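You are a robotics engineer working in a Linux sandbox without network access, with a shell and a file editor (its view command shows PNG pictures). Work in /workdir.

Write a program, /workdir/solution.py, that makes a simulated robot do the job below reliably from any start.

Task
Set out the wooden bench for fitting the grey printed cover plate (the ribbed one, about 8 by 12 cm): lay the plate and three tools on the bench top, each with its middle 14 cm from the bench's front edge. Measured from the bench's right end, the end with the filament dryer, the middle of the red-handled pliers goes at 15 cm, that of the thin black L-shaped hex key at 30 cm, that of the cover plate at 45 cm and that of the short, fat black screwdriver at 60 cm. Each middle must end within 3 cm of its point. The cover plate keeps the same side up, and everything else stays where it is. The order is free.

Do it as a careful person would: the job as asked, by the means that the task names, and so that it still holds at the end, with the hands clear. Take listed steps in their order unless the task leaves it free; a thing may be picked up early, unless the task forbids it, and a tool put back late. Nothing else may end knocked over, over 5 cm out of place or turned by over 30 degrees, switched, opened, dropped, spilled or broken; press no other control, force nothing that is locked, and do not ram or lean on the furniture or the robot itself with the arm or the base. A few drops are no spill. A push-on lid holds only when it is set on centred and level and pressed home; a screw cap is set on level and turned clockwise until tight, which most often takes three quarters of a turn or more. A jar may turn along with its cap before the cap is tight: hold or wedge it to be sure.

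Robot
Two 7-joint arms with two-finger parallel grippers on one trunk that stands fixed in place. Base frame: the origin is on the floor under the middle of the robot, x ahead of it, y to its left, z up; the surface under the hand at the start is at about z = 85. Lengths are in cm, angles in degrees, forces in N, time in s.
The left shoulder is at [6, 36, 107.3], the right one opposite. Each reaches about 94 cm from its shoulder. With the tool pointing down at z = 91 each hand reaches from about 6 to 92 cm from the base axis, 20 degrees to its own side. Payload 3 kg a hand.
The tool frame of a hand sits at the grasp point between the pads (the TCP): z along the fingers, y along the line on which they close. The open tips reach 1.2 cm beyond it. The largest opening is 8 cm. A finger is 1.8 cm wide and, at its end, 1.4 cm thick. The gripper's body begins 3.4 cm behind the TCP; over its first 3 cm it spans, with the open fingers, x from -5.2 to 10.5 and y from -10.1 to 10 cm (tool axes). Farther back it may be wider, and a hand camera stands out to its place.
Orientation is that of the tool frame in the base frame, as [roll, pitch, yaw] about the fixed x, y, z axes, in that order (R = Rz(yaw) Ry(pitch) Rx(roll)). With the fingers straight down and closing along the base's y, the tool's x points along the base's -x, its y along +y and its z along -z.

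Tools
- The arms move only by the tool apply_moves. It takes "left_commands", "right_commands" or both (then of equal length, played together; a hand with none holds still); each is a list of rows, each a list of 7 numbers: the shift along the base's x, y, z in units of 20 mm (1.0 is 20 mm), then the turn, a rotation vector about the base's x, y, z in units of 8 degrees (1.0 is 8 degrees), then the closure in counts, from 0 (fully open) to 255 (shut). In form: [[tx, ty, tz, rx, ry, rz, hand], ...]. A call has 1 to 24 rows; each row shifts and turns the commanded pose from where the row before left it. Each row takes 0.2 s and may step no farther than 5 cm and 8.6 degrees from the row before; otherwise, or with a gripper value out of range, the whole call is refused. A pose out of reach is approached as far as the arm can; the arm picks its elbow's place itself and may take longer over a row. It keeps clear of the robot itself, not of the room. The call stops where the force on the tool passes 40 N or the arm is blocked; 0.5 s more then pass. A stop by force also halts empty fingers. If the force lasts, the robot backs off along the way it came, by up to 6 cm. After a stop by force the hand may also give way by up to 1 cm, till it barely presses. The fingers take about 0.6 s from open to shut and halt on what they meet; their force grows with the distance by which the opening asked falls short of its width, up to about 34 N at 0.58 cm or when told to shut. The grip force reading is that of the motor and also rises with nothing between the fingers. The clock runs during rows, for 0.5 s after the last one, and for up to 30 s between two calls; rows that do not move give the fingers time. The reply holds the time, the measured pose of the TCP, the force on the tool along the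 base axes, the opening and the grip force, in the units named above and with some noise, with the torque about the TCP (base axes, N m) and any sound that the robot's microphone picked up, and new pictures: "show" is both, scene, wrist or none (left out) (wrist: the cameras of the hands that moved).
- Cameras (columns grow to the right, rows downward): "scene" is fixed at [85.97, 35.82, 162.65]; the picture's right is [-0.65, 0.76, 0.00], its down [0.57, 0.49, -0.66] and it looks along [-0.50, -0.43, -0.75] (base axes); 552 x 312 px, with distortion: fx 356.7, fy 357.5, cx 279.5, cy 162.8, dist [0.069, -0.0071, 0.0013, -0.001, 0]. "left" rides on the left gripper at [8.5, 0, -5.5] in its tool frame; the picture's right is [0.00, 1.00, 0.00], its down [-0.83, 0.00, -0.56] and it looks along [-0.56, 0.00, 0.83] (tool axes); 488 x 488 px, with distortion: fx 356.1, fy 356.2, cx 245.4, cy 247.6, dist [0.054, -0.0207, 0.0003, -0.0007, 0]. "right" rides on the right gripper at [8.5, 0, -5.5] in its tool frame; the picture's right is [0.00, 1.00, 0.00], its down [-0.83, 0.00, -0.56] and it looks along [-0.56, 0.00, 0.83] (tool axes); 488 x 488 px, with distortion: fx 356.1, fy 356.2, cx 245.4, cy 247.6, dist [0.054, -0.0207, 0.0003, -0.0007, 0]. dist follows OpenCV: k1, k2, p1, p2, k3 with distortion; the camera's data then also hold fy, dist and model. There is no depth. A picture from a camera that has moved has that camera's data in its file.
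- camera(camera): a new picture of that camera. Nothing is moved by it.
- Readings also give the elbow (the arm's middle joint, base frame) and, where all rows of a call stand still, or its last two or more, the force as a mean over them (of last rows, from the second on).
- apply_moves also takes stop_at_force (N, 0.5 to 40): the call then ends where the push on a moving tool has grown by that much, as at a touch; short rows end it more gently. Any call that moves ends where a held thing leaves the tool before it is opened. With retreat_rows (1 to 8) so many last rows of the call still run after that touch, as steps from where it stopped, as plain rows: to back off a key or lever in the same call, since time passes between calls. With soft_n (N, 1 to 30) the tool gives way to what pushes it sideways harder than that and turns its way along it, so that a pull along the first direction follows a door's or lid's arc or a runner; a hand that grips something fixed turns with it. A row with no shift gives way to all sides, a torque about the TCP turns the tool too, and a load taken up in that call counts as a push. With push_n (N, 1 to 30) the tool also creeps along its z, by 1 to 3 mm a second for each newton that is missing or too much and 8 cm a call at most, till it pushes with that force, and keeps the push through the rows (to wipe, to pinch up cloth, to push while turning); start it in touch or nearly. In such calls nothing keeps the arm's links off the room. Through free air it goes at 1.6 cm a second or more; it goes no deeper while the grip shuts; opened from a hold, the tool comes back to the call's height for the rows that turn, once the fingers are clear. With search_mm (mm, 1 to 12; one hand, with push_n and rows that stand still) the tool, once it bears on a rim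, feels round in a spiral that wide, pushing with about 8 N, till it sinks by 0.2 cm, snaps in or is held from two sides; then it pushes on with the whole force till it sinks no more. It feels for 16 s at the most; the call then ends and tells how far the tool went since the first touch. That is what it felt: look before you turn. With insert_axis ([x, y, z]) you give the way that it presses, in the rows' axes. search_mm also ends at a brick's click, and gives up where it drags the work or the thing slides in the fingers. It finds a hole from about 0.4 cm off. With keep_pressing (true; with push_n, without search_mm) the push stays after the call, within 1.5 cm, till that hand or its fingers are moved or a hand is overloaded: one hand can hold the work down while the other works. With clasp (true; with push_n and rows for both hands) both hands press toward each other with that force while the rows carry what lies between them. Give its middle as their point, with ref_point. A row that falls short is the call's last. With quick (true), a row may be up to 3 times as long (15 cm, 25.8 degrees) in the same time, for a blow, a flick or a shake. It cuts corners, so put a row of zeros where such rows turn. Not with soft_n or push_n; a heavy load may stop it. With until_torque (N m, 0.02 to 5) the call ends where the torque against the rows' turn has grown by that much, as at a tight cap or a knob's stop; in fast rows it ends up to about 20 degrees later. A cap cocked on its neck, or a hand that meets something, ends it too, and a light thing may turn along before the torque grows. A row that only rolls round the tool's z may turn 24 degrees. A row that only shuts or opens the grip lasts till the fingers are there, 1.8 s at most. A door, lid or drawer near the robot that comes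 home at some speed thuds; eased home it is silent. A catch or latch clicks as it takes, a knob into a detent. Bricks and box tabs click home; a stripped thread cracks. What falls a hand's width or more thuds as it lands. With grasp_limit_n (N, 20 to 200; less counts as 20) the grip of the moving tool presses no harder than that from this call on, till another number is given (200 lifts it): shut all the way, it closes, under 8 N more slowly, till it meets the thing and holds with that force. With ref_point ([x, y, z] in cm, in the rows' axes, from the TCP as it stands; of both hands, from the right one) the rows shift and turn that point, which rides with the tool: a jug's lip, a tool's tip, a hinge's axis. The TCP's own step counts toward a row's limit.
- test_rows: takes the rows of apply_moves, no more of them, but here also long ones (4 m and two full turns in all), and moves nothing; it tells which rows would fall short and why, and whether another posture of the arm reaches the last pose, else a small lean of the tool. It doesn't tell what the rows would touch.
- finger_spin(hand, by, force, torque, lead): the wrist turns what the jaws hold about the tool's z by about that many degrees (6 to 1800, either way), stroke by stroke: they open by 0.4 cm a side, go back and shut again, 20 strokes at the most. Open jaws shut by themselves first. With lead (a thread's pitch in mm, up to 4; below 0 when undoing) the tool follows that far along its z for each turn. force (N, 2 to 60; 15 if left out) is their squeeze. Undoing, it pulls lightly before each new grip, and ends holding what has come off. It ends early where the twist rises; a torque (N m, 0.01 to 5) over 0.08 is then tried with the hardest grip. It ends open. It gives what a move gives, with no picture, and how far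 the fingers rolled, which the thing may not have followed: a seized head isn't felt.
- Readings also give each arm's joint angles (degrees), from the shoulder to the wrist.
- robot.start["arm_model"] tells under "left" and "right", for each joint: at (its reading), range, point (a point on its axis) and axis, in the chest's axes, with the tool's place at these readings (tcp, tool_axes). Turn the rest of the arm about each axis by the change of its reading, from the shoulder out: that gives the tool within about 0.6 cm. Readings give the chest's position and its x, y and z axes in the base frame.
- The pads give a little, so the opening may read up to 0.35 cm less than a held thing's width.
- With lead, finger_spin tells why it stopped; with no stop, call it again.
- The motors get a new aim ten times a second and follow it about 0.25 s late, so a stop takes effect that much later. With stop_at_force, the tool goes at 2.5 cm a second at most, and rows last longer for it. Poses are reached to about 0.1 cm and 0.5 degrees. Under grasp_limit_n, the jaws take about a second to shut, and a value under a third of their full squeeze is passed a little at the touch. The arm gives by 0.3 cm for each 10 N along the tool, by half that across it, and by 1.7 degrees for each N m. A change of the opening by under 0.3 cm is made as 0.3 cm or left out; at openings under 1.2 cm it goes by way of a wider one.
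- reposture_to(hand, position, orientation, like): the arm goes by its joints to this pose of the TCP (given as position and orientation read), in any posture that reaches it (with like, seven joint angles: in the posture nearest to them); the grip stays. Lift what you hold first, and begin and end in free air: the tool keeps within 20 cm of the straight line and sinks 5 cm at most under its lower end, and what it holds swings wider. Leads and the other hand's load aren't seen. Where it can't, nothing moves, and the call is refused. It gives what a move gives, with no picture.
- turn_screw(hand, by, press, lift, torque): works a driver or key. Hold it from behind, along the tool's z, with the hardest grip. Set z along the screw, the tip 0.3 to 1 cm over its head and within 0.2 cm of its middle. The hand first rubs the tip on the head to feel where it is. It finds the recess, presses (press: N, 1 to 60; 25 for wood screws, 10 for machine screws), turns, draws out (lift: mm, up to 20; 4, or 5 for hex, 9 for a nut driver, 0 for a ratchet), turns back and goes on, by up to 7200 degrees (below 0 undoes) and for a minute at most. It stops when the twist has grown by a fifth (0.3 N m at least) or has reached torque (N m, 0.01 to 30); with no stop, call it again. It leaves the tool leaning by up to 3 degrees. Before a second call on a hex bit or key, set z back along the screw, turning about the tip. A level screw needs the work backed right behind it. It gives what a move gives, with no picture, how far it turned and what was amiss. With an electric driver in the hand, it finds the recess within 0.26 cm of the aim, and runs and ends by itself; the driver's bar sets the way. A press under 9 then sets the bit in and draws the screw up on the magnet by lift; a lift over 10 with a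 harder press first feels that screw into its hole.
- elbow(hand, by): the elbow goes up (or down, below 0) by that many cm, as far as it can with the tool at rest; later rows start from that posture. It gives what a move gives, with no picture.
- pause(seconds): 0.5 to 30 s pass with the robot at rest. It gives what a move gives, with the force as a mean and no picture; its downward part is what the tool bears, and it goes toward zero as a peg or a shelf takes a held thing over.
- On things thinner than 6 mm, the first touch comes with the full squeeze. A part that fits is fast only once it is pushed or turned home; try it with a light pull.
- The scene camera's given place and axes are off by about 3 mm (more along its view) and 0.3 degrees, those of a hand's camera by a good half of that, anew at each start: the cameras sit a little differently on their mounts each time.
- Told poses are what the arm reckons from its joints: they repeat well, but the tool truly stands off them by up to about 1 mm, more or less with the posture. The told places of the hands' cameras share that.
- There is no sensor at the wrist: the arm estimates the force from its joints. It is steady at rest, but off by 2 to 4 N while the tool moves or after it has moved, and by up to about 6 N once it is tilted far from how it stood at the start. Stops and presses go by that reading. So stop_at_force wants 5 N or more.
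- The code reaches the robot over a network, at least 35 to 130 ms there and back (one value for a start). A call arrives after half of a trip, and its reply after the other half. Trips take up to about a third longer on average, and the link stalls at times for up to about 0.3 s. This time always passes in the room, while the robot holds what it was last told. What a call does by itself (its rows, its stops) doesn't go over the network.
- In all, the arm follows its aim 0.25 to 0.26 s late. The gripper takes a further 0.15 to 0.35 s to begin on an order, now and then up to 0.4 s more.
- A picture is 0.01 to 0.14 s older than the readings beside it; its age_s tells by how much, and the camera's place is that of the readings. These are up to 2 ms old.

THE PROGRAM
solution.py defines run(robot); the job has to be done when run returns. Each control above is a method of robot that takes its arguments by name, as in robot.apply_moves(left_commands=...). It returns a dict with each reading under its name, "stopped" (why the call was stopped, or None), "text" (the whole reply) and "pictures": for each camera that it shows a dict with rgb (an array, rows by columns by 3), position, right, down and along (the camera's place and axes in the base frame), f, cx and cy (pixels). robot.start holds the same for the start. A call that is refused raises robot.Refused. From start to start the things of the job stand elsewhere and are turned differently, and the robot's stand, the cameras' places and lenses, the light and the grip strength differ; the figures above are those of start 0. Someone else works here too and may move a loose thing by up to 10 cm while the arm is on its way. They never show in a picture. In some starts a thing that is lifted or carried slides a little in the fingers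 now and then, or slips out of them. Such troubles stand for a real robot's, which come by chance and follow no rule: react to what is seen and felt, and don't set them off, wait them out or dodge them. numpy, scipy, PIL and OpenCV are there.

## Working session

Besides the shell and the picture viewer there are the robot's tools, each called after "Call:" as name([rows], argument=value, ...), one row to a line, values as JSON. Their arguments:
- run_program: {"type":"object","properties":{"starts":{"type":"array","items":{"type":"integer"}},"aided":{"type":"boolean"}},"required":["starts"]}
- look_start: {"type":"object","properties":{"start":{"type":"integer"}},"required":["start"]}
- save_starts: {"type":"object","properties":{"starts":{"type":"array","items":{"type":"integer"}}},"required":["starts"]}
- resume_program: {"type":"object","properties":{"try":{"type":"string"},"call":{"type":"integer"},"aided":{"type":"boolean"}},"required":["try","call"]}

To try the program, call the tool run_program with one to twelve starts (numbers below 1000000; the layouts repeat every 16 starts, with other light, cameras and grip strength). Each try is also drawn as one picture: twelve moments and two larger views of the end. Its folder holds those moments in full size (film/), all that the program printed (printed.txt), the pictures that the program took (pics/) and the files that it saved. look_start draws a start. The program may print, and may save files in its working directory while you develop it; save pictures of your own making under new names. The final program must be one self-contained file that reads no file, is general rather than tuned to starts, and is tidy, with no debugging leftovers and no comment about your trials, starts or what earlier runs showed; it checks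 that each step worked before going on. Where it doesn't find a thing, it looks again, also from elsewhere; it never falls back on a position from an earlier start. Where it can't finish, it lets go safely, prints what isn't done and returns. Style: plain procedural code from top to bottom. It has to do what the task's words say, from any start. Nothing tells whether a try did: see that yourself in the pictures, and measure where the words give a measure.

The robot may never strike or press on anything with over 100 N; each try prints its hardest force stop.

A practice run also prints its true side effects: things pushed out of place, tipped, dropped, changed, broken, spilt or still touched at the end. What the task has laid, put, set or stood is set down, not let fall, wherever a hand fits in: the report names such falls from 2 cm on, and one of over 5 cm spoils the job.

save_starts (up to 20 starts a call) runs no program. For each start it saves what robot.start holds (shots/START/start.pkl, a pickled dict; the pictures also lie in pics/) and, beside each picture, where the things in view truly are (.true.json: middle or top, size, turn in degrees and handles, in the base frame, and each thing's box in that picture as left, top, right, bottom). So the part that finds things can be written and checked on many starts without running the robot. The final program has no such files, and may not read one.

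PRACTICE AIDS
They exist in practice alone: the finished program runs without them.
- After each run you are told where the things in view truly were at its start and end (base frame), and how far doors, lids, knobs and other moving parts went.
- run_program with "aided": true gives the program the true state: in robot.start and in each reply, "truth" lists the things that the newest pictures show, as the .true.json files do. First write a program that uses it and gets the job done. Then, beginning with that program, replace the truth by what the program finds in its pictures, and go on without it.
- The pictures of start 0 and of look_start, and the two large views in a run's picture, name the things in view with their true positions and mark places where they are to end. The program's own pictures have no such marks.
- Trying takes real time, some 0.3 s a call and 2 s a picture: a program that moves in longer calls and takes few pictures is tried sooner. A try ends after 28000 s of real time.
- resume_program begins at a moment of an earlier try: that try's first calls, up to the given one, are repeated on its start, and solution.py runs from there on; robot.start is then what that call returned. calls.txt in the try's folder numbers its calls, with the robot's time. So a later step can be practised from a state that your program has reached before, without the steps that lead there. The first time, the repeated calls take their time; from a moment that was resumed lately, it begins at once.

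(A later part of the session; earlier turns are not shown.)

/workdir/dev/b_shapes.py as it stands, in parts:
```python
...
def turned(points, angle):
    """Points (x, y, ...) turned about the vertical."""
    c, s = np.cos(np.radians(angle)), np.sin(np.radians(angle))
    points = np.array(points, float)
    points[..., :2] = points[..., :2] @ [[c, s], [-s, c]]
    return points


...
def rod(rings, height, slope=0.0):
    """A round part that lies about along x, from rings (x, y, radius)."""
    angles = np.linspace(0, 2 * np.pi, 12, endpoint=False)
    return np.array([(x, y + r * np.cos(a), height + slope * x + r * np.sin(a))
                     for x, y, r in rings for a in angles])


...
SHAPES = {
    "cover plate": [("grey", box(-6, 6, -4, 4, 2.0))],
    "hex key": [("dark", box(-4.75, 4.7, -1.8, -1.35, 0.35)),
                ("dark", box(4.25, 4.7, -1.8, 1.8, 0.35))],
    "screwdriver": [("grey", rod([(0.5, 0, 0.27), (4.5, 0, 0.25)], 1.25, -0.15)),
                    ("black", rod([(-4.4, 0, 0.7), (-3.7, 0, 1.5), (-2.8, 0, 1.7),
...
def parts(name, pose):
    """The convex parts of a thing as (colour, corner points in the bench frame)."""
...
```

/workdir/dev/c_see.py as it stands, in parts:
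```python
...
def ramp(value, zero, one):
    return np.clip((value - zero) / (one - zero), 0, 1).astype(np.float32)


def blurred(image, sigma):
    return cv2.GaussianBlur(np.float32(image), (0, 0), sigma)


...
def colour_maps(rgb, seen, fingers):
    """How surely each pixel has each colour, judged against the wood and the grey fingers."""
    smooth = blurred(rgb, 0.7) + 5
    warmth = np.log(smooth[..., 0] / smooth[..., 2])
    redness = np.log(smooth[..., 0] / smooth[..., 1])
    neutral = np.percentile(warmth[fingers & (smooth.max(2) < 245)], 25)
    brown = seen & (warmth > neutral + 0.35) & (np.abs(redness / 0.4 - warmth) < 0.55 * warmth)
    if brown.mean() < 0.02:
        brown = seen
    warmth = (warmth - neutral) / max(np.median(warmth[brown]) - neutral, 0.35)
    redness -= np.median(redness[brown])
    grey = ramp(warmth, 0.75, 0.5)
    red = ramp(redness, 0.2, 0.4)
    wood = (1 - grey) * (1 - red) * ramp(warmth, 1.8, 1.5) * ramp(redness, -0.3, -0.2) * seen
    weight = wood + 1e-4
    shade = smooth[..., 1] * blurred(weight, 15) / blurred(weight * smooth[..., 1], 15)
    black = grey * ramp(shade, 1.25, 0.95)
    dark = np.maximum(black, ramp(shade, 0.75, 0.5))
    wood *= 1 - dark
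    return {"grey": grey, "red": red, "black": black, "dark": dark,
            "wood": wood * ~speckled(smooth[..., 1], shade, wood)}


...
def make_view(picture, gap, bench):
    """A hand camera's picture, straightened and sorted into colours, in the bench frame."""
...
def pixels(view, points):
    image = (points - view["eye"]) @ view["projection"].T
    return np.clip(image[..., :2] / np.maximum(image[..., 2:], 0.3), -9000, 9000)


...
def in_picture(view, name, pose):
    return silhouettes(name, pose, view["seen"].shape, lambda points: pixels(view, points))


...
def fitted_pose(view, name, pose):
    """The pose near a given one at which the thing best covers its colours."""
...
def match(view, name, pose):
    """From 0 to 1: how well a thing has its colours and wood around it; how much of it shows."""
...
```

```bash
cd /workdir; sed -n '/left hex key: None/,$p' runs/010_start4/log.txt | cut -c1-210 | head -90; ls runs/010_start4/pics | tr '\n' ' '
```

```text
  [work_on] ==== left hex key: None
  [shift] t119.5 left by [0.0, 0.0, -1.45] -> [14.86, 28.45, 1.17] gap 0.52 F [2.2, 1.9, -0.1] 
  [shift] t120.7 left by [0, 0, 0] -> [14.86, 28.46, 1.17] gap 2.11 F [2.2, 1.8, -1.1] 
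  [match] #24 h45 hex key [39.22, 70.09, 89.21, 0.0] fit 0.68 shown 1.00
  [match] #24 h45 cover plate [31.5, 37.72, -0.17, 0.0] fit 0.98 shown 0.62
  [survey] t129.2 n2 {'pliers': [14.35, 14.66, 279.79, -0.23], 'hex key': [13.69, 30.21, 356.23, 0.0], 'screwdriver': [25.28, 64.94, 270.24, 0.0], 'cover plate': [31.41, 37.8, 0.29, 0.0]}
  [match] #25 h26 screwdriver [25.29, 64.82, 270.56, 0.0] fit 0.98 shown 1.00
  [best_grip] left screwdriver spot [-2.5, 0.0, 1.7] yaw -360 lean 0 open 5.2 clear 0.75 room 4.6
  [best_route] [[-11.29, -4.82]] overlap 0.00
  [match] #26 h15 screwdriver [25.14, 63.95, 269.62, 0.0] fit 0.82 shown 1.00
  [work_on] ==== left screwdriver: the approach was broken off
  [match] #28 h45 hex key [38.98, 70.07, 89.59, 0.0] fit 0.68 shown 1.00
  [match] #28 h45 cover plate [31.48, 37.56, -0.69, 0.0] fit 0.98 shown 0.62
  [survey] t150.1 n2 {'pliers': [14.35, 14.65, 279.93, -0.22], 'hex key': [13.75, 30.22, 356.73, 0.0], 'screwdriver': [25.13, 64.77, 270.51, 0.0], 'cover plate': [31.47, 37.83, 0.1, 0.0]}
  [match] #29 h26 screwdriver [25.37, 64.82, 270.32, 0.0] fit 0.98 shown 1.00
  [best_grip] left screwdriver spot [-2.0, 0.0, 1.7] yaw -360 lean 0 open 5.2 clear 0.70 room 4.5
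  [best_route] [[-11.37, -4.82]] overlap 0.00
  [match] #30 h15 screwdriver [25.17, 64.01, 269.46, 0.0] fit 0.84 shown 1.00
  [work_on] ==== left screwdriver: the approach was broken off
  [match] #32 h45 hex key [39.03, 70.12, 89.41, 0.0] fit 0.71 shown 1.00
  [match] #32 h45 cover plate [31.48, 37.58, -0.64, 0.0] fit 0.98 shown 0.62
  [survey] t170.6 n2 {'pliers': [14.29, 14.58, 280.06, -0.28], 'hex key': [13.64, 30.2, 356.61, 0.0], 'screwdriver': [25.2, 64.93, 270.26, 0.0], 'cover plate': [31.43, 37.82, 0.13, 0.0]}
  [match] #33 h26 screwdriver [25.35, 64.86, 269.98, 0.0] fit 0.98 shown 1.00
  [best_grip] left screwdriver spot [-2.5, 0.0, 1.7] yaw -360 lean 0 open 4.6 clear 0.75 room 4.5
  [best_route] [[-11.35, -4.86]] overlap 0.00
  [match] #34 h15 screwdriver [25.18, 63.95, 269.07, 0.0] fit 0.82 shown 1.00
  [work_on] ==== left screwdriver: the approach was broken off
  [match] #36 h45 hex key [39.19, 70.38, 87.15, 0.0] fit 0.66 shown 1.00
  [match] #36 h45 cover plate [31.45, 37.59, -0.42, 0.0] fit 0.98 shown 0.62
  [survey] t191.6 n2 {'pliers': [14.33, 14.65, 279.53, -0.18], 'hex key': [13.75, 30.22, 356.77, 0.0], 'screwdriver': [25.27, 64.81, 270.1, 0.0], 'cover plate': [31.47, 37.79, 0.06, 0.0]}
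  [match] #37 h26 screwdriver [25.32, 64.82, 270.3, 0.0] fit 0.98 shown 1.00
  [best_grip] left screwdriver spot [-2.0, 0.0, 1.7] yaw -360 lean 0 open 5.2 clear 0.70 room 4.6
  [best_route] [[-11.32, -4.82]] overlap 0.00
  [match] #38 h15 screwdriver [25.2, 64.06, 269.23, 0.0] fit 0.85 shown 1.00
  [match] #39 h11 screwdriver [25.17, 63.84, 268.83, 0.0] fit 0.83 shown 1.00
  [shift] t207.9 left by [-0.02, -0.26, -1.93] -> [25.2, 65.82, 3.72] gap 5.22 F [-0.6, 0.8, -0.2] 
  [shift] t209.6 left by [0.01, 0.03, -2.02] -> [25.26, 65.86, 1.66] gap 5.22 F [-1.3, 2.1, -0.9] 
  [shift] t211.4 left by [0, 0, 0] -> [25.23, 65.87, 1.66] gap 3.4 F [-1.2, 2.7, -1.4] 
  [best_route] [[-11.17, -3.84]] overlap 0.00
  [shift] t212.4 left by [0.0, 0.0, 1.5] -> [25.22, 65.86, 3.12] gap 3.4 F [0.7, 1.2, -3.7] 
  [shift] t214.2 left by [-11.17, -3.84, 0.0] -> [14.05, 62.01, 3.18] gap 2.77 F [3.5, 1.0, -1.5] 
  [work_on] ==== left screwdriver: None
  [shift] t215.2 left by [0.0, 0.0, -1.57] -> [14.07, 61.97, 3.14] gap 2.66 F [3.2, 0.8, -1.6] stopped in row 2 (left hand): the force on the tool changed by as much as was asked; the c
  [shift] t216.1 left by [-0.02, 0.04, -1.53] -> [14.07, 61.97, 3.13] gap 2.66 F [4.2, 0.5, -1.7] stopped in row 2 (left hand): the force on the tool changed by as much as was asked; the c
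  [shift] t217.1 left by [0, 0, 0] -> [14.07, 61.97, 3.13] gap 4.25 F [4.3, 0.5, -1.8] 
  [match] #41 h45 hex key [39.09, 70.31, 89.87, 0.0] fit 0.66 shown 1.00
  [match] #41 h45 cover plate [31.28, 37.69, -0.49, 0.0] fit 0.98 shown 0.62
  [survey] t225.6 n2 {'pliers': [14.3, 14.65, 279.76, -0.58], 'hex key': [13.71, 30.23, 356.86, 0.0], 'screwdriver': [15.13, 62.18, 266.85, 0.0], 'cover plate': [31.31, 37.79, 0.05, 0.0]}
  [match] #42 h26 screwdriver [15.29, 62.11, 268.35, 0.0] fit 0.99 shown 1.00
  [best_grip] left screwdriver spot [-2.5, 0.0, 1.7] yaw -360 lean 0 open 5.2 clear 11.04 room 14.5
  [best_route] [[-1.29, -2.11]] overlap 0.00
  [match] #43 h15 screwdriver [15.24, 61.35, 266.88, 0.0] fit 0.87 shown 1.00
  [match] #44 h11 screwdriver [15.15, 61.14, 266.49, 0.0] fit 0.84 shown 1.00
  [shift] t241.9 left by [-0.07, -0.26, -1.97] -> [15.33, 63.64, 3.75] gap 5.25 F [1.1, 1.9, -1.2] 
  [shift] t243.7 left by [-0.04, 0.0, -2.05] -> [15.29, 63.62, 1.65] gap 5.25 F [3.9, 1.9, -0.5] 
  [shift] t244.8 left by [0, 0, 0] -> [15.26, 63.62, 1.65] gap 3.48 F [3.8, 2.1, -0.7] 
  [best_route] [[-1.15, -1.14]] overlap 0.00
  [shift] t245.8 left by [0.0, 0.0, 1.5] -> [15.26, 63.64, 3.2] gap 3.48 F [1.3, 1.5, -2.9] 
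  [shift] t246.6 left by [-1.15, -1.14, 0.0] -> [14.11, 62.51, 3.24] gap 3.48 F [1.4, 1.6, -2.9] 
  [work_on] ==== left screwdriver: None
  [shift] t248.4 left by [0.0, 0.0, -1.64] -> [14.14, 62.51, 1.64] gap 3.48 F [0.7, 0.1, -2.6] stopped in row 5 (left hand): the force on the tool changed by as much as was asked; the c
  [shift] t249.6 left by [0, 0, 0] -> [14.15, 62.51, 1.64] gap 5.07 F [0.7, 0.1, -1.8] 
  [match] #46 h45 hex key [39.07, 70.86, 88.74, 0.0] fit 0.65 shown 1.00
  [match] #46 h45 cover plate [31.38, 37.65, -0.63, 0.0] fit 0.98 shown 0.62
  [survey] t256.7 n2 {'pliers': [14.34, 14.59, 279.81, -0.19], 'hex key': [13.7, 30.2, 356.51, 0.0], 'screwdriver': [14.12, 61.05, 263.77, 0.0], 'cover plate': [31.55, 37.81, 0.67, 0.0]}
  [match] #47 h26 cover plate [31.58, 37.77, -0.85, 0.0] fit 0.97 shown 1.00
  [best_press] right spot [0.0, 0.0, 3.41] yaw 1 lean 15 open 3.8
  [best_route] [[-17.58, 7.23]] overlap 0.00
  [match] #48 h15 cover plate [31.68, 37.88, 0.3, 0.0] fit 0.96 shown 1.00
  [match] #49 h11 cover plate [31.73, 37.8, 0.23, 0.0] fit 0.95 shown 0.75
  [shift] t273.7 right by [-0.0, 0.01, -2.78] -> [31.68, 37.93, 3.42] gap 3.85 F [-0.8, -0.3, 1.5] stopped in row 7 (right hand): the force on the tool changed by as much as was asked; the 
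  [shift] t274.4 right by [0.0, 0.0, -0.25] -> [31.65, 37.9, 3.4] gap 3.85 F [-0.4, -0.3, 6.3] 
  [shift] t282.6 right by [-17.68, 7.12, 0.0] -> [14.13, 45.0, 3.38] gap 3.85 F [0.1, 0.3, 7.6] 
  [work_on] ==== right cover plate: None
  [match] #51 h45 hex key [39.27, 70.04, 89.5, 0.0] fit 0.68 shown 1.00
  [match] #51 h45 cover plate [13.94, 44.87, 0.42, 0.0] fit 0.95 shown 0.75
  [survey] t290.0 n2 {'pliers': [14.39, 14.57, 279.8, -0.16], 'hex key': [13.76, 30.16, 356.96, 0.0], 'screwdriver': [14.19, 60.86, 263.89, 0.0], 'cover plate': [13.9, 44.81, 0.11, 0.0]}
real 321s
000_left.json 000_left.png 000_right.json 000_right.png 000_scene.json 000_scene.png 002_right.json 002_right.png 004_right.json 004_right.png 005_right.json 005_right.png 007_left.json 007_left.png 009_right.json 009_right.png 014_right.json 014_right.png 018_right.json 018_right.png 020_right.json 020_right.png 028_right.json 028_right.png 031_left.json 031_left.png 035_right.json 035_right.png 039_right.json 039_right.png 041_right.json 041_right.png 055_right.json 055_right.png 057_left.json 057_left.png 061_left.json 061_left.png 064_left.json 064_left.png 067_left.json 067_left.png 079_left.json 079_left.png 081_right.json 081_right.png 085_left.json 085_left.png 088_left.json 088_left.png 091_left.json 091_left.png 104_left.json 104_left.png 106_right.json 106_right.png 110_left.json 110_left.png 113_left.json 113_left.png 118_left.json 118_left.png 120_right.json 120_right.png 124_left.json 124_left.png 127_left.json 127_left.png 132_left.json 132_left.png 134_right.json 134_right.png 138_left.json 138_left.png 141_left.json 141_left.png 146_left.json 146_left.png 148_right.json 148_right.png 152_left.json 152_left.png 155_left.json 155_left.png 157_left.json 157_left.png 171_left.json 171_left.png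 173_right.json 173_right.png 176_left.json 176_left.png 180_left.json 180_left.png 182_left.json 182_left.png 194_left.json 194_left.png 196_right.json 196_right.png 200_right.json 200_right.png 203_right.json 203_right.png 205_right.json 205_right.png 214_right.json 214_right.png 216_left.json 216_left.png 
```

```bash
cd /workdir; cat > dev/rv.py <<'E'
# load the views of a traced run
import pickle,glob,sys,re,numpy as np,cv2,types
def load_solution():
    m=types.ModuleType('s'); src=''.join(open('/workdir/dev/'+f).read() for f in 'a_head.py b_shapes.py c_see.py d_move.py e_plan.py f_work.py g_run.py'.split())
    exec(compile(src,'sol','exec'),m.__dict__); return m
S=load_solution()
def run_views(d):
    V=pickle.load(open(d+'/views.pkl','rb'))
    fs=sorted(f for f in glob.glob(d+'/pics/*.png') if not f.split('/')[-1].startswith('000_'))
    assert len(fs)==len(V),(len(fs),len(V))
    return [(dict(p,rgb=cv2.imread(f)[...,::-1].copy()),g,b) for (p,g,b),f in zip(V,fs)]
def undist(p):
    lens=np.array([[p['f'],0,p['cx']],[0,p['fy'],p['cy']],[0,0,1]])
    return cv2.undistort(p['rgb'],lens,np.array(p['dist'],float))
def overlay(p,view,name,poses,zoom=2,crop=True):
    im=cv2.resize(undist(p)[...,::-1],None,fx=zoom,fy=zoom,interpolation=cv2.INTER_CUBIC)
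    allp=[]
    for pose,c in zip(poses,[(0,255,0),(255,0,255),(255,255,0)]):
        for _,pts in S.parts(name,np.array(pose,float)):
            q=np.int32((S.pixels(view,pts)+.5)*zoom); allp.append(q)
            cv2.polylines(im,[cv2.convexHull(q)],True,c,1)
    if crop:
        c=np.clip(np.vstack(allp).mean(0).astype(int),300,im.shape[0]-300)
        im=im[c[1]-200:c[1]+200,c[0]-300:c[0]+300]
    return im
E
cd dev; python - <<'E'
from rv import *
V=run_views('/workdir/runs/010_start4')
ims=[]
for i,poses in ((25,[[25.29,64.82,270.56,0]]),(26,[[25.29,64.82,270.56,0],[25.14,63.95,269.62,0]]),(39,[[25.29,64.82,270.56,0],[25.17,63.84,268.83,0]]),(44,[[15.29,62.11,268.35,0],[15.15,61.14,266.49,0]])):
    p,g,b=V[i]; v=S.make_view(p,g,b)
    ims.append(overlay(p,v,'screwdriver',poses))
cv2.imwrite('/workdir/viz/o.png',np.vstack([np.hstack(ims[:2]),np.hstack(ims[2:])]))
E
```

```text
(no output)
```

View /workdir/viz/o.png

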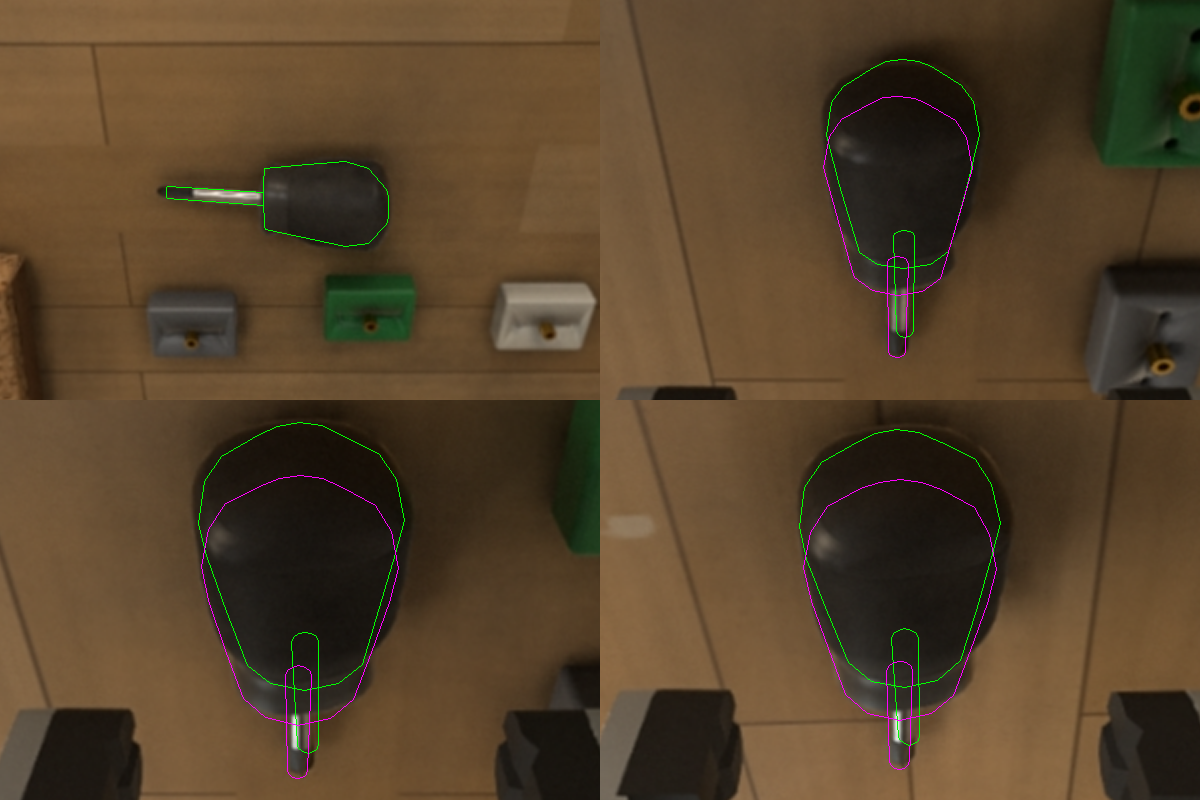

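```bash
cd /workdir/dev; python - <<'E'
from rv import *
V=run_views('/workdir/runs/010_start4')
rows=[]
for i in (26,39):
    p,g,b=V[i]; v=S.make_view(p,g,b)
    im=undist(p)
    G=S.blurred(im,0.7)[...,1]+5
    med=np.median(G[v['wood']>.5])
    print(med)
    rows.append(np.hstack([im[...,::-1],np.uint8(np.dstack([v['black'],v['dark'],v['wood']])*255),cv2.applyColorMap(np.uint8(np.clip(G/med*200,0,255)),cv2.COLORMAP_JET)]))
    print(np.round(G[::20,245]/med,2))
cv2.imwrite('/workdir/viz/o.png',np.vstack(rows))
E
cat ds.py; cat t_all.py; cat t_close.py; ls /workdir/shots/4 /workdir/shots/4/pics 2>/dev/null
```

```text
77.860344
[0.06 1.07 0.97 0.97 0.99 1.   0.93 0.89 0.84 0.7  0.27 0.3  0.4  0.38
 0.43 0.52 1.1  0.96 1.04 1.06 1.04 1.06 1.08 1.02 0.99]
81.92081
[0.06 0.98 0.97 1.01 1.02 0.97 0.89 0.85 0.81 0.7  0.49 0.26 0.26 0.32
 0.32 0.3  0.34 0.45 1.11 0.62 1.07 1.1  1.1  1.11 1.12]
import pickle,glob,numpy as np,cv2,sys,time
sys.path.insert(0,'/workdir')
exec(open('/workdir/dev/a_head.py').read()+open('/workdir/dev/b_shapes.py').read()+open('/workdir/dev/c_see.py').read())
NAMES={'pliers':'pliers','hex key':'hex key','grey printed cover plate':'cover plate','stubby screwdriver':'screwdriver'}
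def truths(m):
    T={}
    for t in m['truth']:
        if t['name'] in NAMES:
            n=NAMES[t['name']]; p=np.array([t['centre'][0]-m['corner'][0],t['centre'][1]-m['corner'][1],t['yaw'],0.])
            if n=='pliers': p[:2]+=turned([0,.67],p[2])
            T[n]=p
    return T
def sets():
    for f in sorted(glob.glob('/workdir/runs/00[78]_*/P.pkl')):
        yield f.split('/')[-2],pickle.load(open(f,'rb'))
def view_of(p,m):
    v=make_view(p,m['gap'],dict(origin=np.array(m['corner'],float),yaw=0.))
    lens=np.array([[p["f"],0,p["cx"]],[0,p["fy"],p["cy"]],[0,0,1]]); v['rgb']=cv2.undistort(p['rgb'],lens,np.array(p['dist']))
    return v
def draw(im,view,name,pose,col,sc=1):
    for c,pts in parts(name,pose):
        h=cv2.convexHull(np.int32((pixels(view,pts)+.5)*sc*16-8)); cv2.polylines(im,[h],True,col,1,cv2.LINE_AA,4)
def err(name,p,t):
    d=turned(p[:2]-t[:2],-t[2]); per=180 if name=='cover plate' else 360
    return np.array([d[0],d[1],(p[2]-t[2]+per/2)%per-per/2,p[3]])
from ds import *
np.set_printoptions(suppress=True,precision=2,linewidth=200)
for s,P in sets():
    n,p,m=P[0]; c=bench_corner(make_view(p,8,dict(origin=np.array([0,0,85.]),yaw=0)))
    n,p,m=P[1]; v=view_of(p,m); c2=bench_corner(v); back=back_line(v)
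    print(s,'first',c and ((c[0]-m['corner']+[0,0,85])[:2],float(round(c[1],1))),'station',c2 and (c2[0][:2],float(round(c2[1],1))),'back',back)
    for i in (1,2):
        n,p,m=P[i]; v=view_of(p,m); T=truths(m); o=[]; t0=time.time()
        for k in GOALS:
            us,vs=MAP_U[MAP_U<back+8],MAP_V[np.abs(MAP_V-v['eye'][1])<42]
            q=fitted_pose(v,k,rough_pose(v,k,vs,back)); mt,sh=match(v,k,q); mt-=.4*(1-sh)
            ok=k in T and np.hypot(*(q[:2]-T[k][:2]))<2
            o.append(f"{k[:5]} {mt:.2f} "+(str(err(k,q,T[k])[:3]) if ok else f"FALSE{q[:2].round()}")  if ok or mt>.4 or (k in T and abs(T[k][1]-v['eye'][1])<20) else '')
        print('   ',n[-1],*o,f'{time.time()-t0:.1f}s')
from ds import *
np.set_printoptions(suppress=True,precision=2,linewidth=200)
TN={v:k for k,v in NAMES.items()}
for s,P in sets():
    back=back_line(view_of(*P[1][1:])); o=[]; last={}
    for n,p,m in P[3:]:
        k=[k for k in GOALS if TN[k] in n]
        if not k or 'held' in n: continue
        k=k[0]; T=truths(m)
        if k not in T: continue
        v=view_of(p,m); t0=time.time()
        q=locate([v],k,back,T[k]) if 'close' in n else fitted_pose(v,k,last[k])
        if q is None: o.append(n+' NONE'); continue
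        mt,sh=match(v,k,q); e=err(k,q,T[k]); d=np.hypot(*(q-last[k])[:2]) if 'close' not in n else 0; last[k]=q
        if mt<.88 or np.hypot(*e[:2])>.45 or abs(e[2])>2.5 or d>.3 or abs(e[3])>3: o.append(f"\n    {n[:5]} {k[:5]} m{mt:.2f} s{sh:.2f} e{e} d{d:.2f}")
    print(s,back,*o)
/workdir/shots/4:
pics
start.pkl

/workdir/shots/4/pics:
000_left.json
000_left.png
000_left.true.json
000_right.json
000_right.png
000_right.true.json
000_scene.json
000_scene.png
000_scene.true.json
```

View /workdir/viz/o.png

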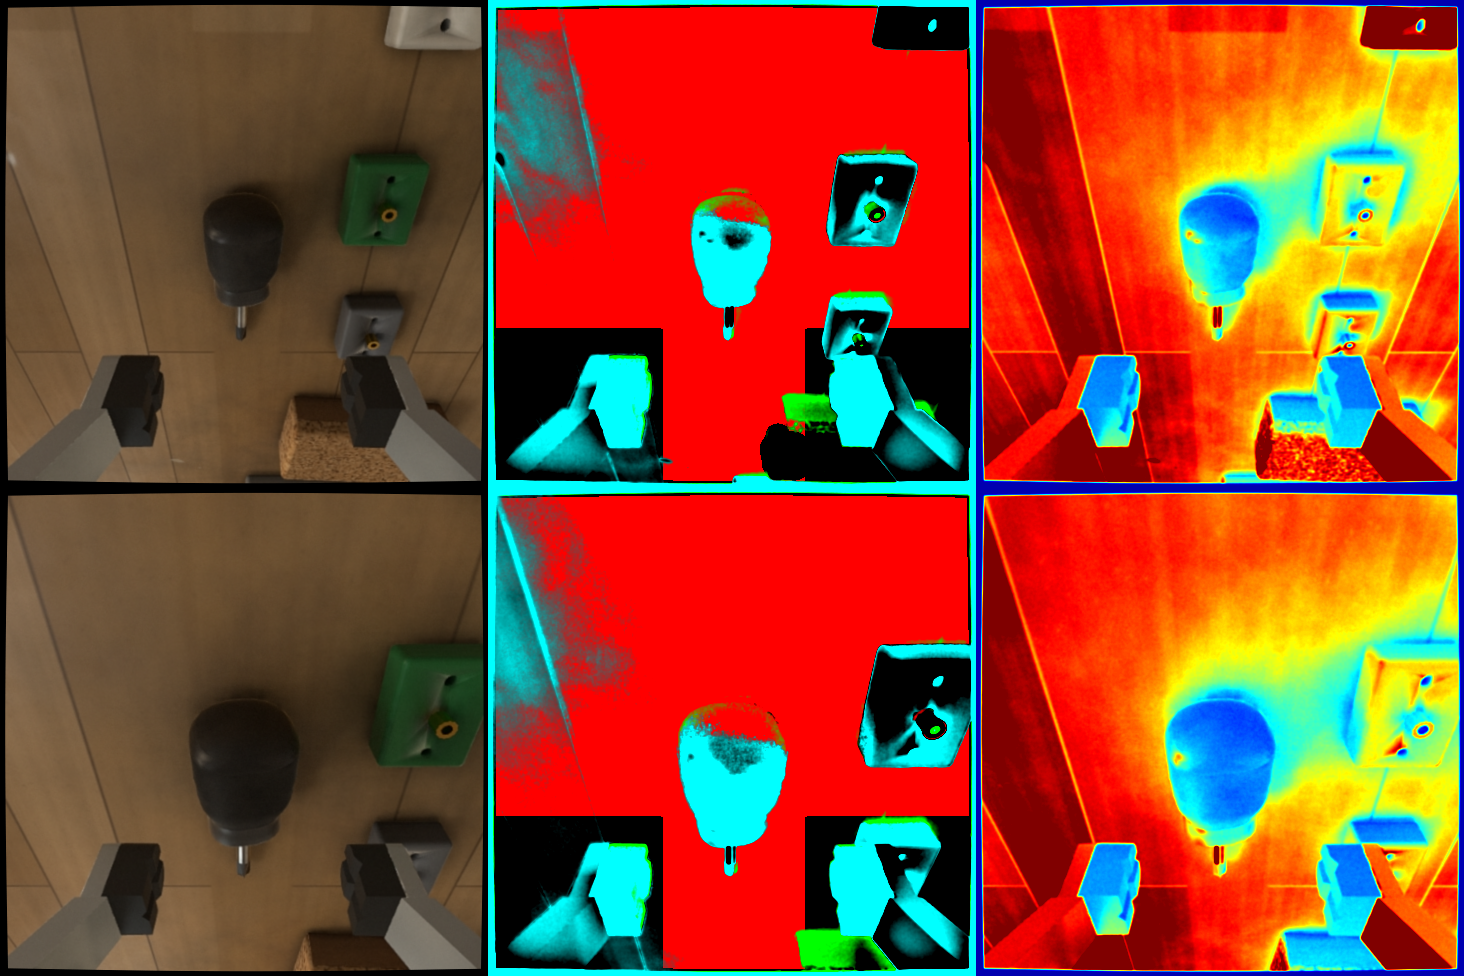

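```bash
cd /workdir/dev; cat > t_runs.py <<'E'
# re-fit the close and hover views of traced runs, against the layout's truth where the thing still lay there
from rv import *
import json,os
np.set_printoptions(suppress=True,precision=2,linewidth=200)
NAMES={'pliers':'pliers','hex key':'hex key','grey printed cover plate':'cover plate','stubby screwdriver':'screwdriver'}
def layout(n):
    T={}
    for f in glob.glob(f'/workdir/shots/{n%16}/pics/*.true.json'):
        J=json.load(open(f)); J=J if isinstance(J,list) else J.get('things',J)
        for t in J:
            if t['name'] in NAMES:
                k=NAMES[t['name']]; p=np.array([t['centre'][0],t['centre'][1],t['yaw'],0.])
                if k=='pliers': p[:2]+=S.turned([0,.67],p[2])
                T[k]=p
    return T
only=os.environ.get('ONLY')
for d in sorted(sum([glob.glob(f'/workdir/runs/{a}*') for a in sys.argv[1:]],[])):
    V=run_views(d); T=layout(int(d.split('start')[-1])); print(d.split('/')[-1])
    for l in open(d+'/log.txt'):
        m=re.search(r'\[match\] #(\d+) h(\d+) ([a-z ]+) (\[.*\]) fit',l)
        if not m or int(m[2])>30 or (only and only not in m[3]): continue
        i,h,name,old=int(m[1]),int(m[2]),m[3],np.array(eval(m[4]))
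        p,g,b=V[i]; v=S.make_view(p,g,b)
        if h>20: last=old; print(f'\n   {name[:6]}',end='')
        q=S.fitted_pose(v,name,last); fit,sh=S.match(v,name,q)
        t=T.get(name); e=None
        if t is not None:
            e=S.turned(q[:2]+b['origin'][:2]-t[:2],-t[2])
            if np.hypot(*e)>2: e=None
        print(f' | h{h} m{fit:.2f} d{np.hypot(*(q-last)[:2]):.2f} a{q[2]-last[2]:.1f} e{e}',end=''); last=q
    print()
E
python -c "
import json;J=json.load(open('/workdir/shots/4/pics/000_left.true.json'));print(type(J), J[0] if isinstance(J,list) else list(J))"
ONLY=screw python t_runs.py 009 010
python - <<'E'
s=open('c_see.py').read()
s=s.replace('''    weight = wood + 1e-4
    shade = smooth[..., 1] * blurred(weight, 15) / blurred(weight * smooth[..., 1], 15)
    black = grey * ramp(shade, 1.25, 0.95)
''','''    level = smooth[..., 1] / np.median(smooth[brown, 1])
    deep = (1 - red) * ramp(level, 0.44, 0.32)
    weight = wood * (1 - deep) + 1e-4
    shade = level * blurred(weight, 15) / blurred(weight * level, 15)
    black = np.maximum(deep, grey * ramp(shade, 1.25, 0.95) * ramp(level, 1.3, 1.0))
''')
open('c_see.py','w').write(s)
E
ONLY=screw python t_runs.py 009 010
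```

```text
<class 'dict'> ['time_s', 'things']
009_start3

   screwd | h26 m0.98 d0.00 a0.0 e[ 0.24 -0.56] | h15 m0.88 d0.42 a-1.5 e[-0.11 -0.33] | h11 m0.82 d0.15 a-0.3 e[ 0.04 -0.34]
010_start0

   screwd | h26 m0.98 d0.01 a0.0 e[ 0.1  -0.14] | h15 m0.87 d0.08 a-1.7 e[ 0.16 -0.08] | h11 m0.80 d0.13 a-0.3 e[ 0.29 -0.08]
010_start1

   screwd | h26 m0.97 d0.00 a0.0 e[ 0.07 -0.07] | h15 m0.83 d0.13 a-1.2 e[ 0.2  -0.03] | h11 m0.73 d0.09 a-0.4 e[ 0.29 -0.04]
010_start4

   screwd | h26 m0.98 d0.00 a0.2 e[-0.29  0.28] | h15 m0.82 d0.92 a-1.3 e[0.62 0.14]
   screwd | h26 m0.98 d0.01 a-0.0 e[-0.28  0.35] | h15 m0.84 d0.83 a-0.7 e[0.53 0.16]
   screwd | h26 m0.98 d0.07 a0.1 e[-0.26  0.33] | h15 m0.82 d0.83 a-0.9 e[0.56 0.17]
   screwd | h26 m0.98 d0.00 a0.0 e[-0.29  0.3 ] | h15 m0.85 d0.77 a-0.7 e[0.47 0.18] | h11 m0.83 d0.22 a-0.9 e[0.69 0.15]
   screwd | h26 m0.99 d0.02 a-0.4 eNone | h15 m0.87 d0.74 a-1.1 eNone | h11 m0.84 d0.25 a-0.4 eNone
010_start5

   screwd | h26 m0.97 d0.02 a-0.0 e[ 0.11 -0.32] | h15 m0.88 d0.16 a-1.4 e[ 0.   -0.21] | h11 m0.84 d0.03 a-0.4 e[ 0.03 -0.2 ]
010_start7

   screwd | h26 m0.98 d0.04 a0.8 e[0.15 0.12] | h15 m0.83 d0.48 a-1.7 e[ 0.49 -0.22] | h11 m0.79 d0.29 a-0.8 e[ 0.78 -0.22]
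010_start8

   screwd | h26 m0.96 d0.01 a0.0 e[-0.17  0.3 ] | h15 m0.85 d0.39 a-0.9 e[0.12 0.02] | h11 m0.73 d0.09 a0.2 e[ 0.19 -0.03]
009_start3

   screwd | h26 m0.98 d0.00 a0.0 e[ 0.24 -0.56] | h15 m0.99 d0.97 a-1.9 e[-0.69 -0.3 ] | h11 m0.98 d0.17 a-0.2 e[-0.86 -0.26]
010_start0

   screwd | h26 m0.98 d0.00 a0.0 e[ 0.11 -0.14] | h15 m0.99 d0.59 a-2.0 e[-0.47 -0.02] | h11 m0.98 d0.14 a-0.5 e[-0.61 -0.01]
010_start1

   screwd | h26 m0.97 d0.00 a0.0 e[ 0.07 -0.07] | h15 m0.96 d0.41 a-1.7 e[-0.33  0.01] | h11 m0.90 d0.16 a-0.3 e[-0.49  0.03]
010_start4

   screwd | h26 m0.98 d0.00 a0.2 e[-0.29  0.28] | h15 m0.98 d0.11 a-1.9 e[-0.22  0.19]
   screwd | h26 m0.98 d0.01 a-0.0 e[-0.28  0.35] | h15 m0.98 d0.13 a-1.7 e[-0.22  0.23]
   screwd | h26 m0.98 d0.07 a0.1 e[-0.26  0.33] | h15 m0.98 d0.12 a-1.4 e[-0.2   0.21]
   screwd | h26 m0.98 d0.00 a0.0 e[-0.29  0.3 ] | h15 m0.98 d0.08 a-1.5 e[-0.22  0.25] | h11 m0.97 d0.09 a-0.5 e[-0.31  0.21]
   screwd | h26 m0.99 d0.02 a-0.4 eNone | h15 m0.98 d0.07 a-2.0 eNone | h11 m0.96 d0.11 a0.1 eNone
010_start5

   screwd | h26 m0.97 d0.02 a-0.0 e[ 0.11 -0.32] | h15 m0.99 d0.61 a-1.8 e[-0.48 -0.16] | h11 m0.99 d0.22 a0.1 e[-0.7  -0.17]
010_start7

   screwd | h26 m0.98 d0.04 a-0.1 e[0.14 0.14] | h15 m0.96 d0.52 a-1.8 e[-0.28 -0.15] | h11 m0.94 d0.09 a-0.3 e[-0.36 -0.09]
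010_start8

   screwd | h26 m0.96 d0.00 a0.0 e[-0.17  0.28] | h15 m0.94 d0.24 a-1.6 e[-0.32  0.1 ] | h11 m0.90 d0.13 a0.1 e[-0.42  0.03]
```

```bash
cd /workdir/dev; cat > t_model.py <<'E'
import os,sys
os.environ['ONLY']='none'; sys.argv=sys.argv[:1]
from t_runs import *
from scipy.optimize import minimize
D=[]
for d in sorted(glob.glob('/workdir/runs/009*')+glob.glob('/workdir/runs/010*')):
    V=run_views(d); T=layout(int(d.split('start')[-1])); seen=set()
    for l in open(d+'/log.txt'):
        m=re.search(r'\[match\] #(\d+) h(\d+) (screwdriver) (\[.*\]) fit',l)
        if not m or int(m[2])>30 or m[2] in seen: continue
        seen.add(m[2]); p,g,b=V[int(m[1])]; v=S.make_view(p,g,b)
        t=T['screwdriver'].copy(); t[:2]-=b['origin'][:2]
        D.append((p,v,t,int(m[2])))
def setm(x):
    S.SHAPES['screwdriver']=[('grey',S.rod([(0.5,0,.27),(x[0],0,.25)],x[1],x[2])),
      ('black',S.rod([(x[3],0,x[4]),(-3.9,0,x[5]),(-2.8,0,x[6]),(-1.3,0,x[7]),(x[8],0,x[9])],x[1],x[2]))]
def cost(x):
    setm(x); c=0
    for p,v,t,h in D:
        ms=S.in_picture(v,'screwdriver',t)
        c-=sum(((2*v[k][m]-1)*v['seen'][m]).sum() for k,m in ms.items())*(h/26)**2
    return c
x0=np.array([4.5,1.25,-.15,-4.4,.7,1.4,1.7,1.5,.45,1.25]); sc=np.array([.3,.2,.04,.2,.3,.2,.1,.1,.2,.2])
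print(cost(x0))
for k in range(2):
    r=minimize(lambda z:cost(x0+z*sc),np.zeros(10),method='Nelder-Mead',options=dict(initial_simplex=np.vstack([np.zeros(10),np.eye(10)*(1-2*k)]),maxfev=700))
    x0=x0+r.x*sc; print(r.fun,x0)
setm(x0); ims=[]
for p,v,t,h in D[:9]:
    ims.append(cv2.resize(overlay(p,v,'screwdriver',[S.fitted_pose(v,'screwdriver',t)]),None,fx=.75,fy=.75))
cv2.imwrite('/workdir/viz/o.png',np.vstack([np.hstack(ims[i:i+3]) for i in (0,3,6)]))
E
python t_model.py
```

```text
-39015.023
-41894.140625 [ 4.16  1.11 -0.08 -4.34  0.87  1.71  1.88  1.48  0.49  1.35]
-42112.16015625 [ 3.93  1.11 -0.08 -4.24  1.39  1.67  1.87  1.36  0.49  1.36]
```

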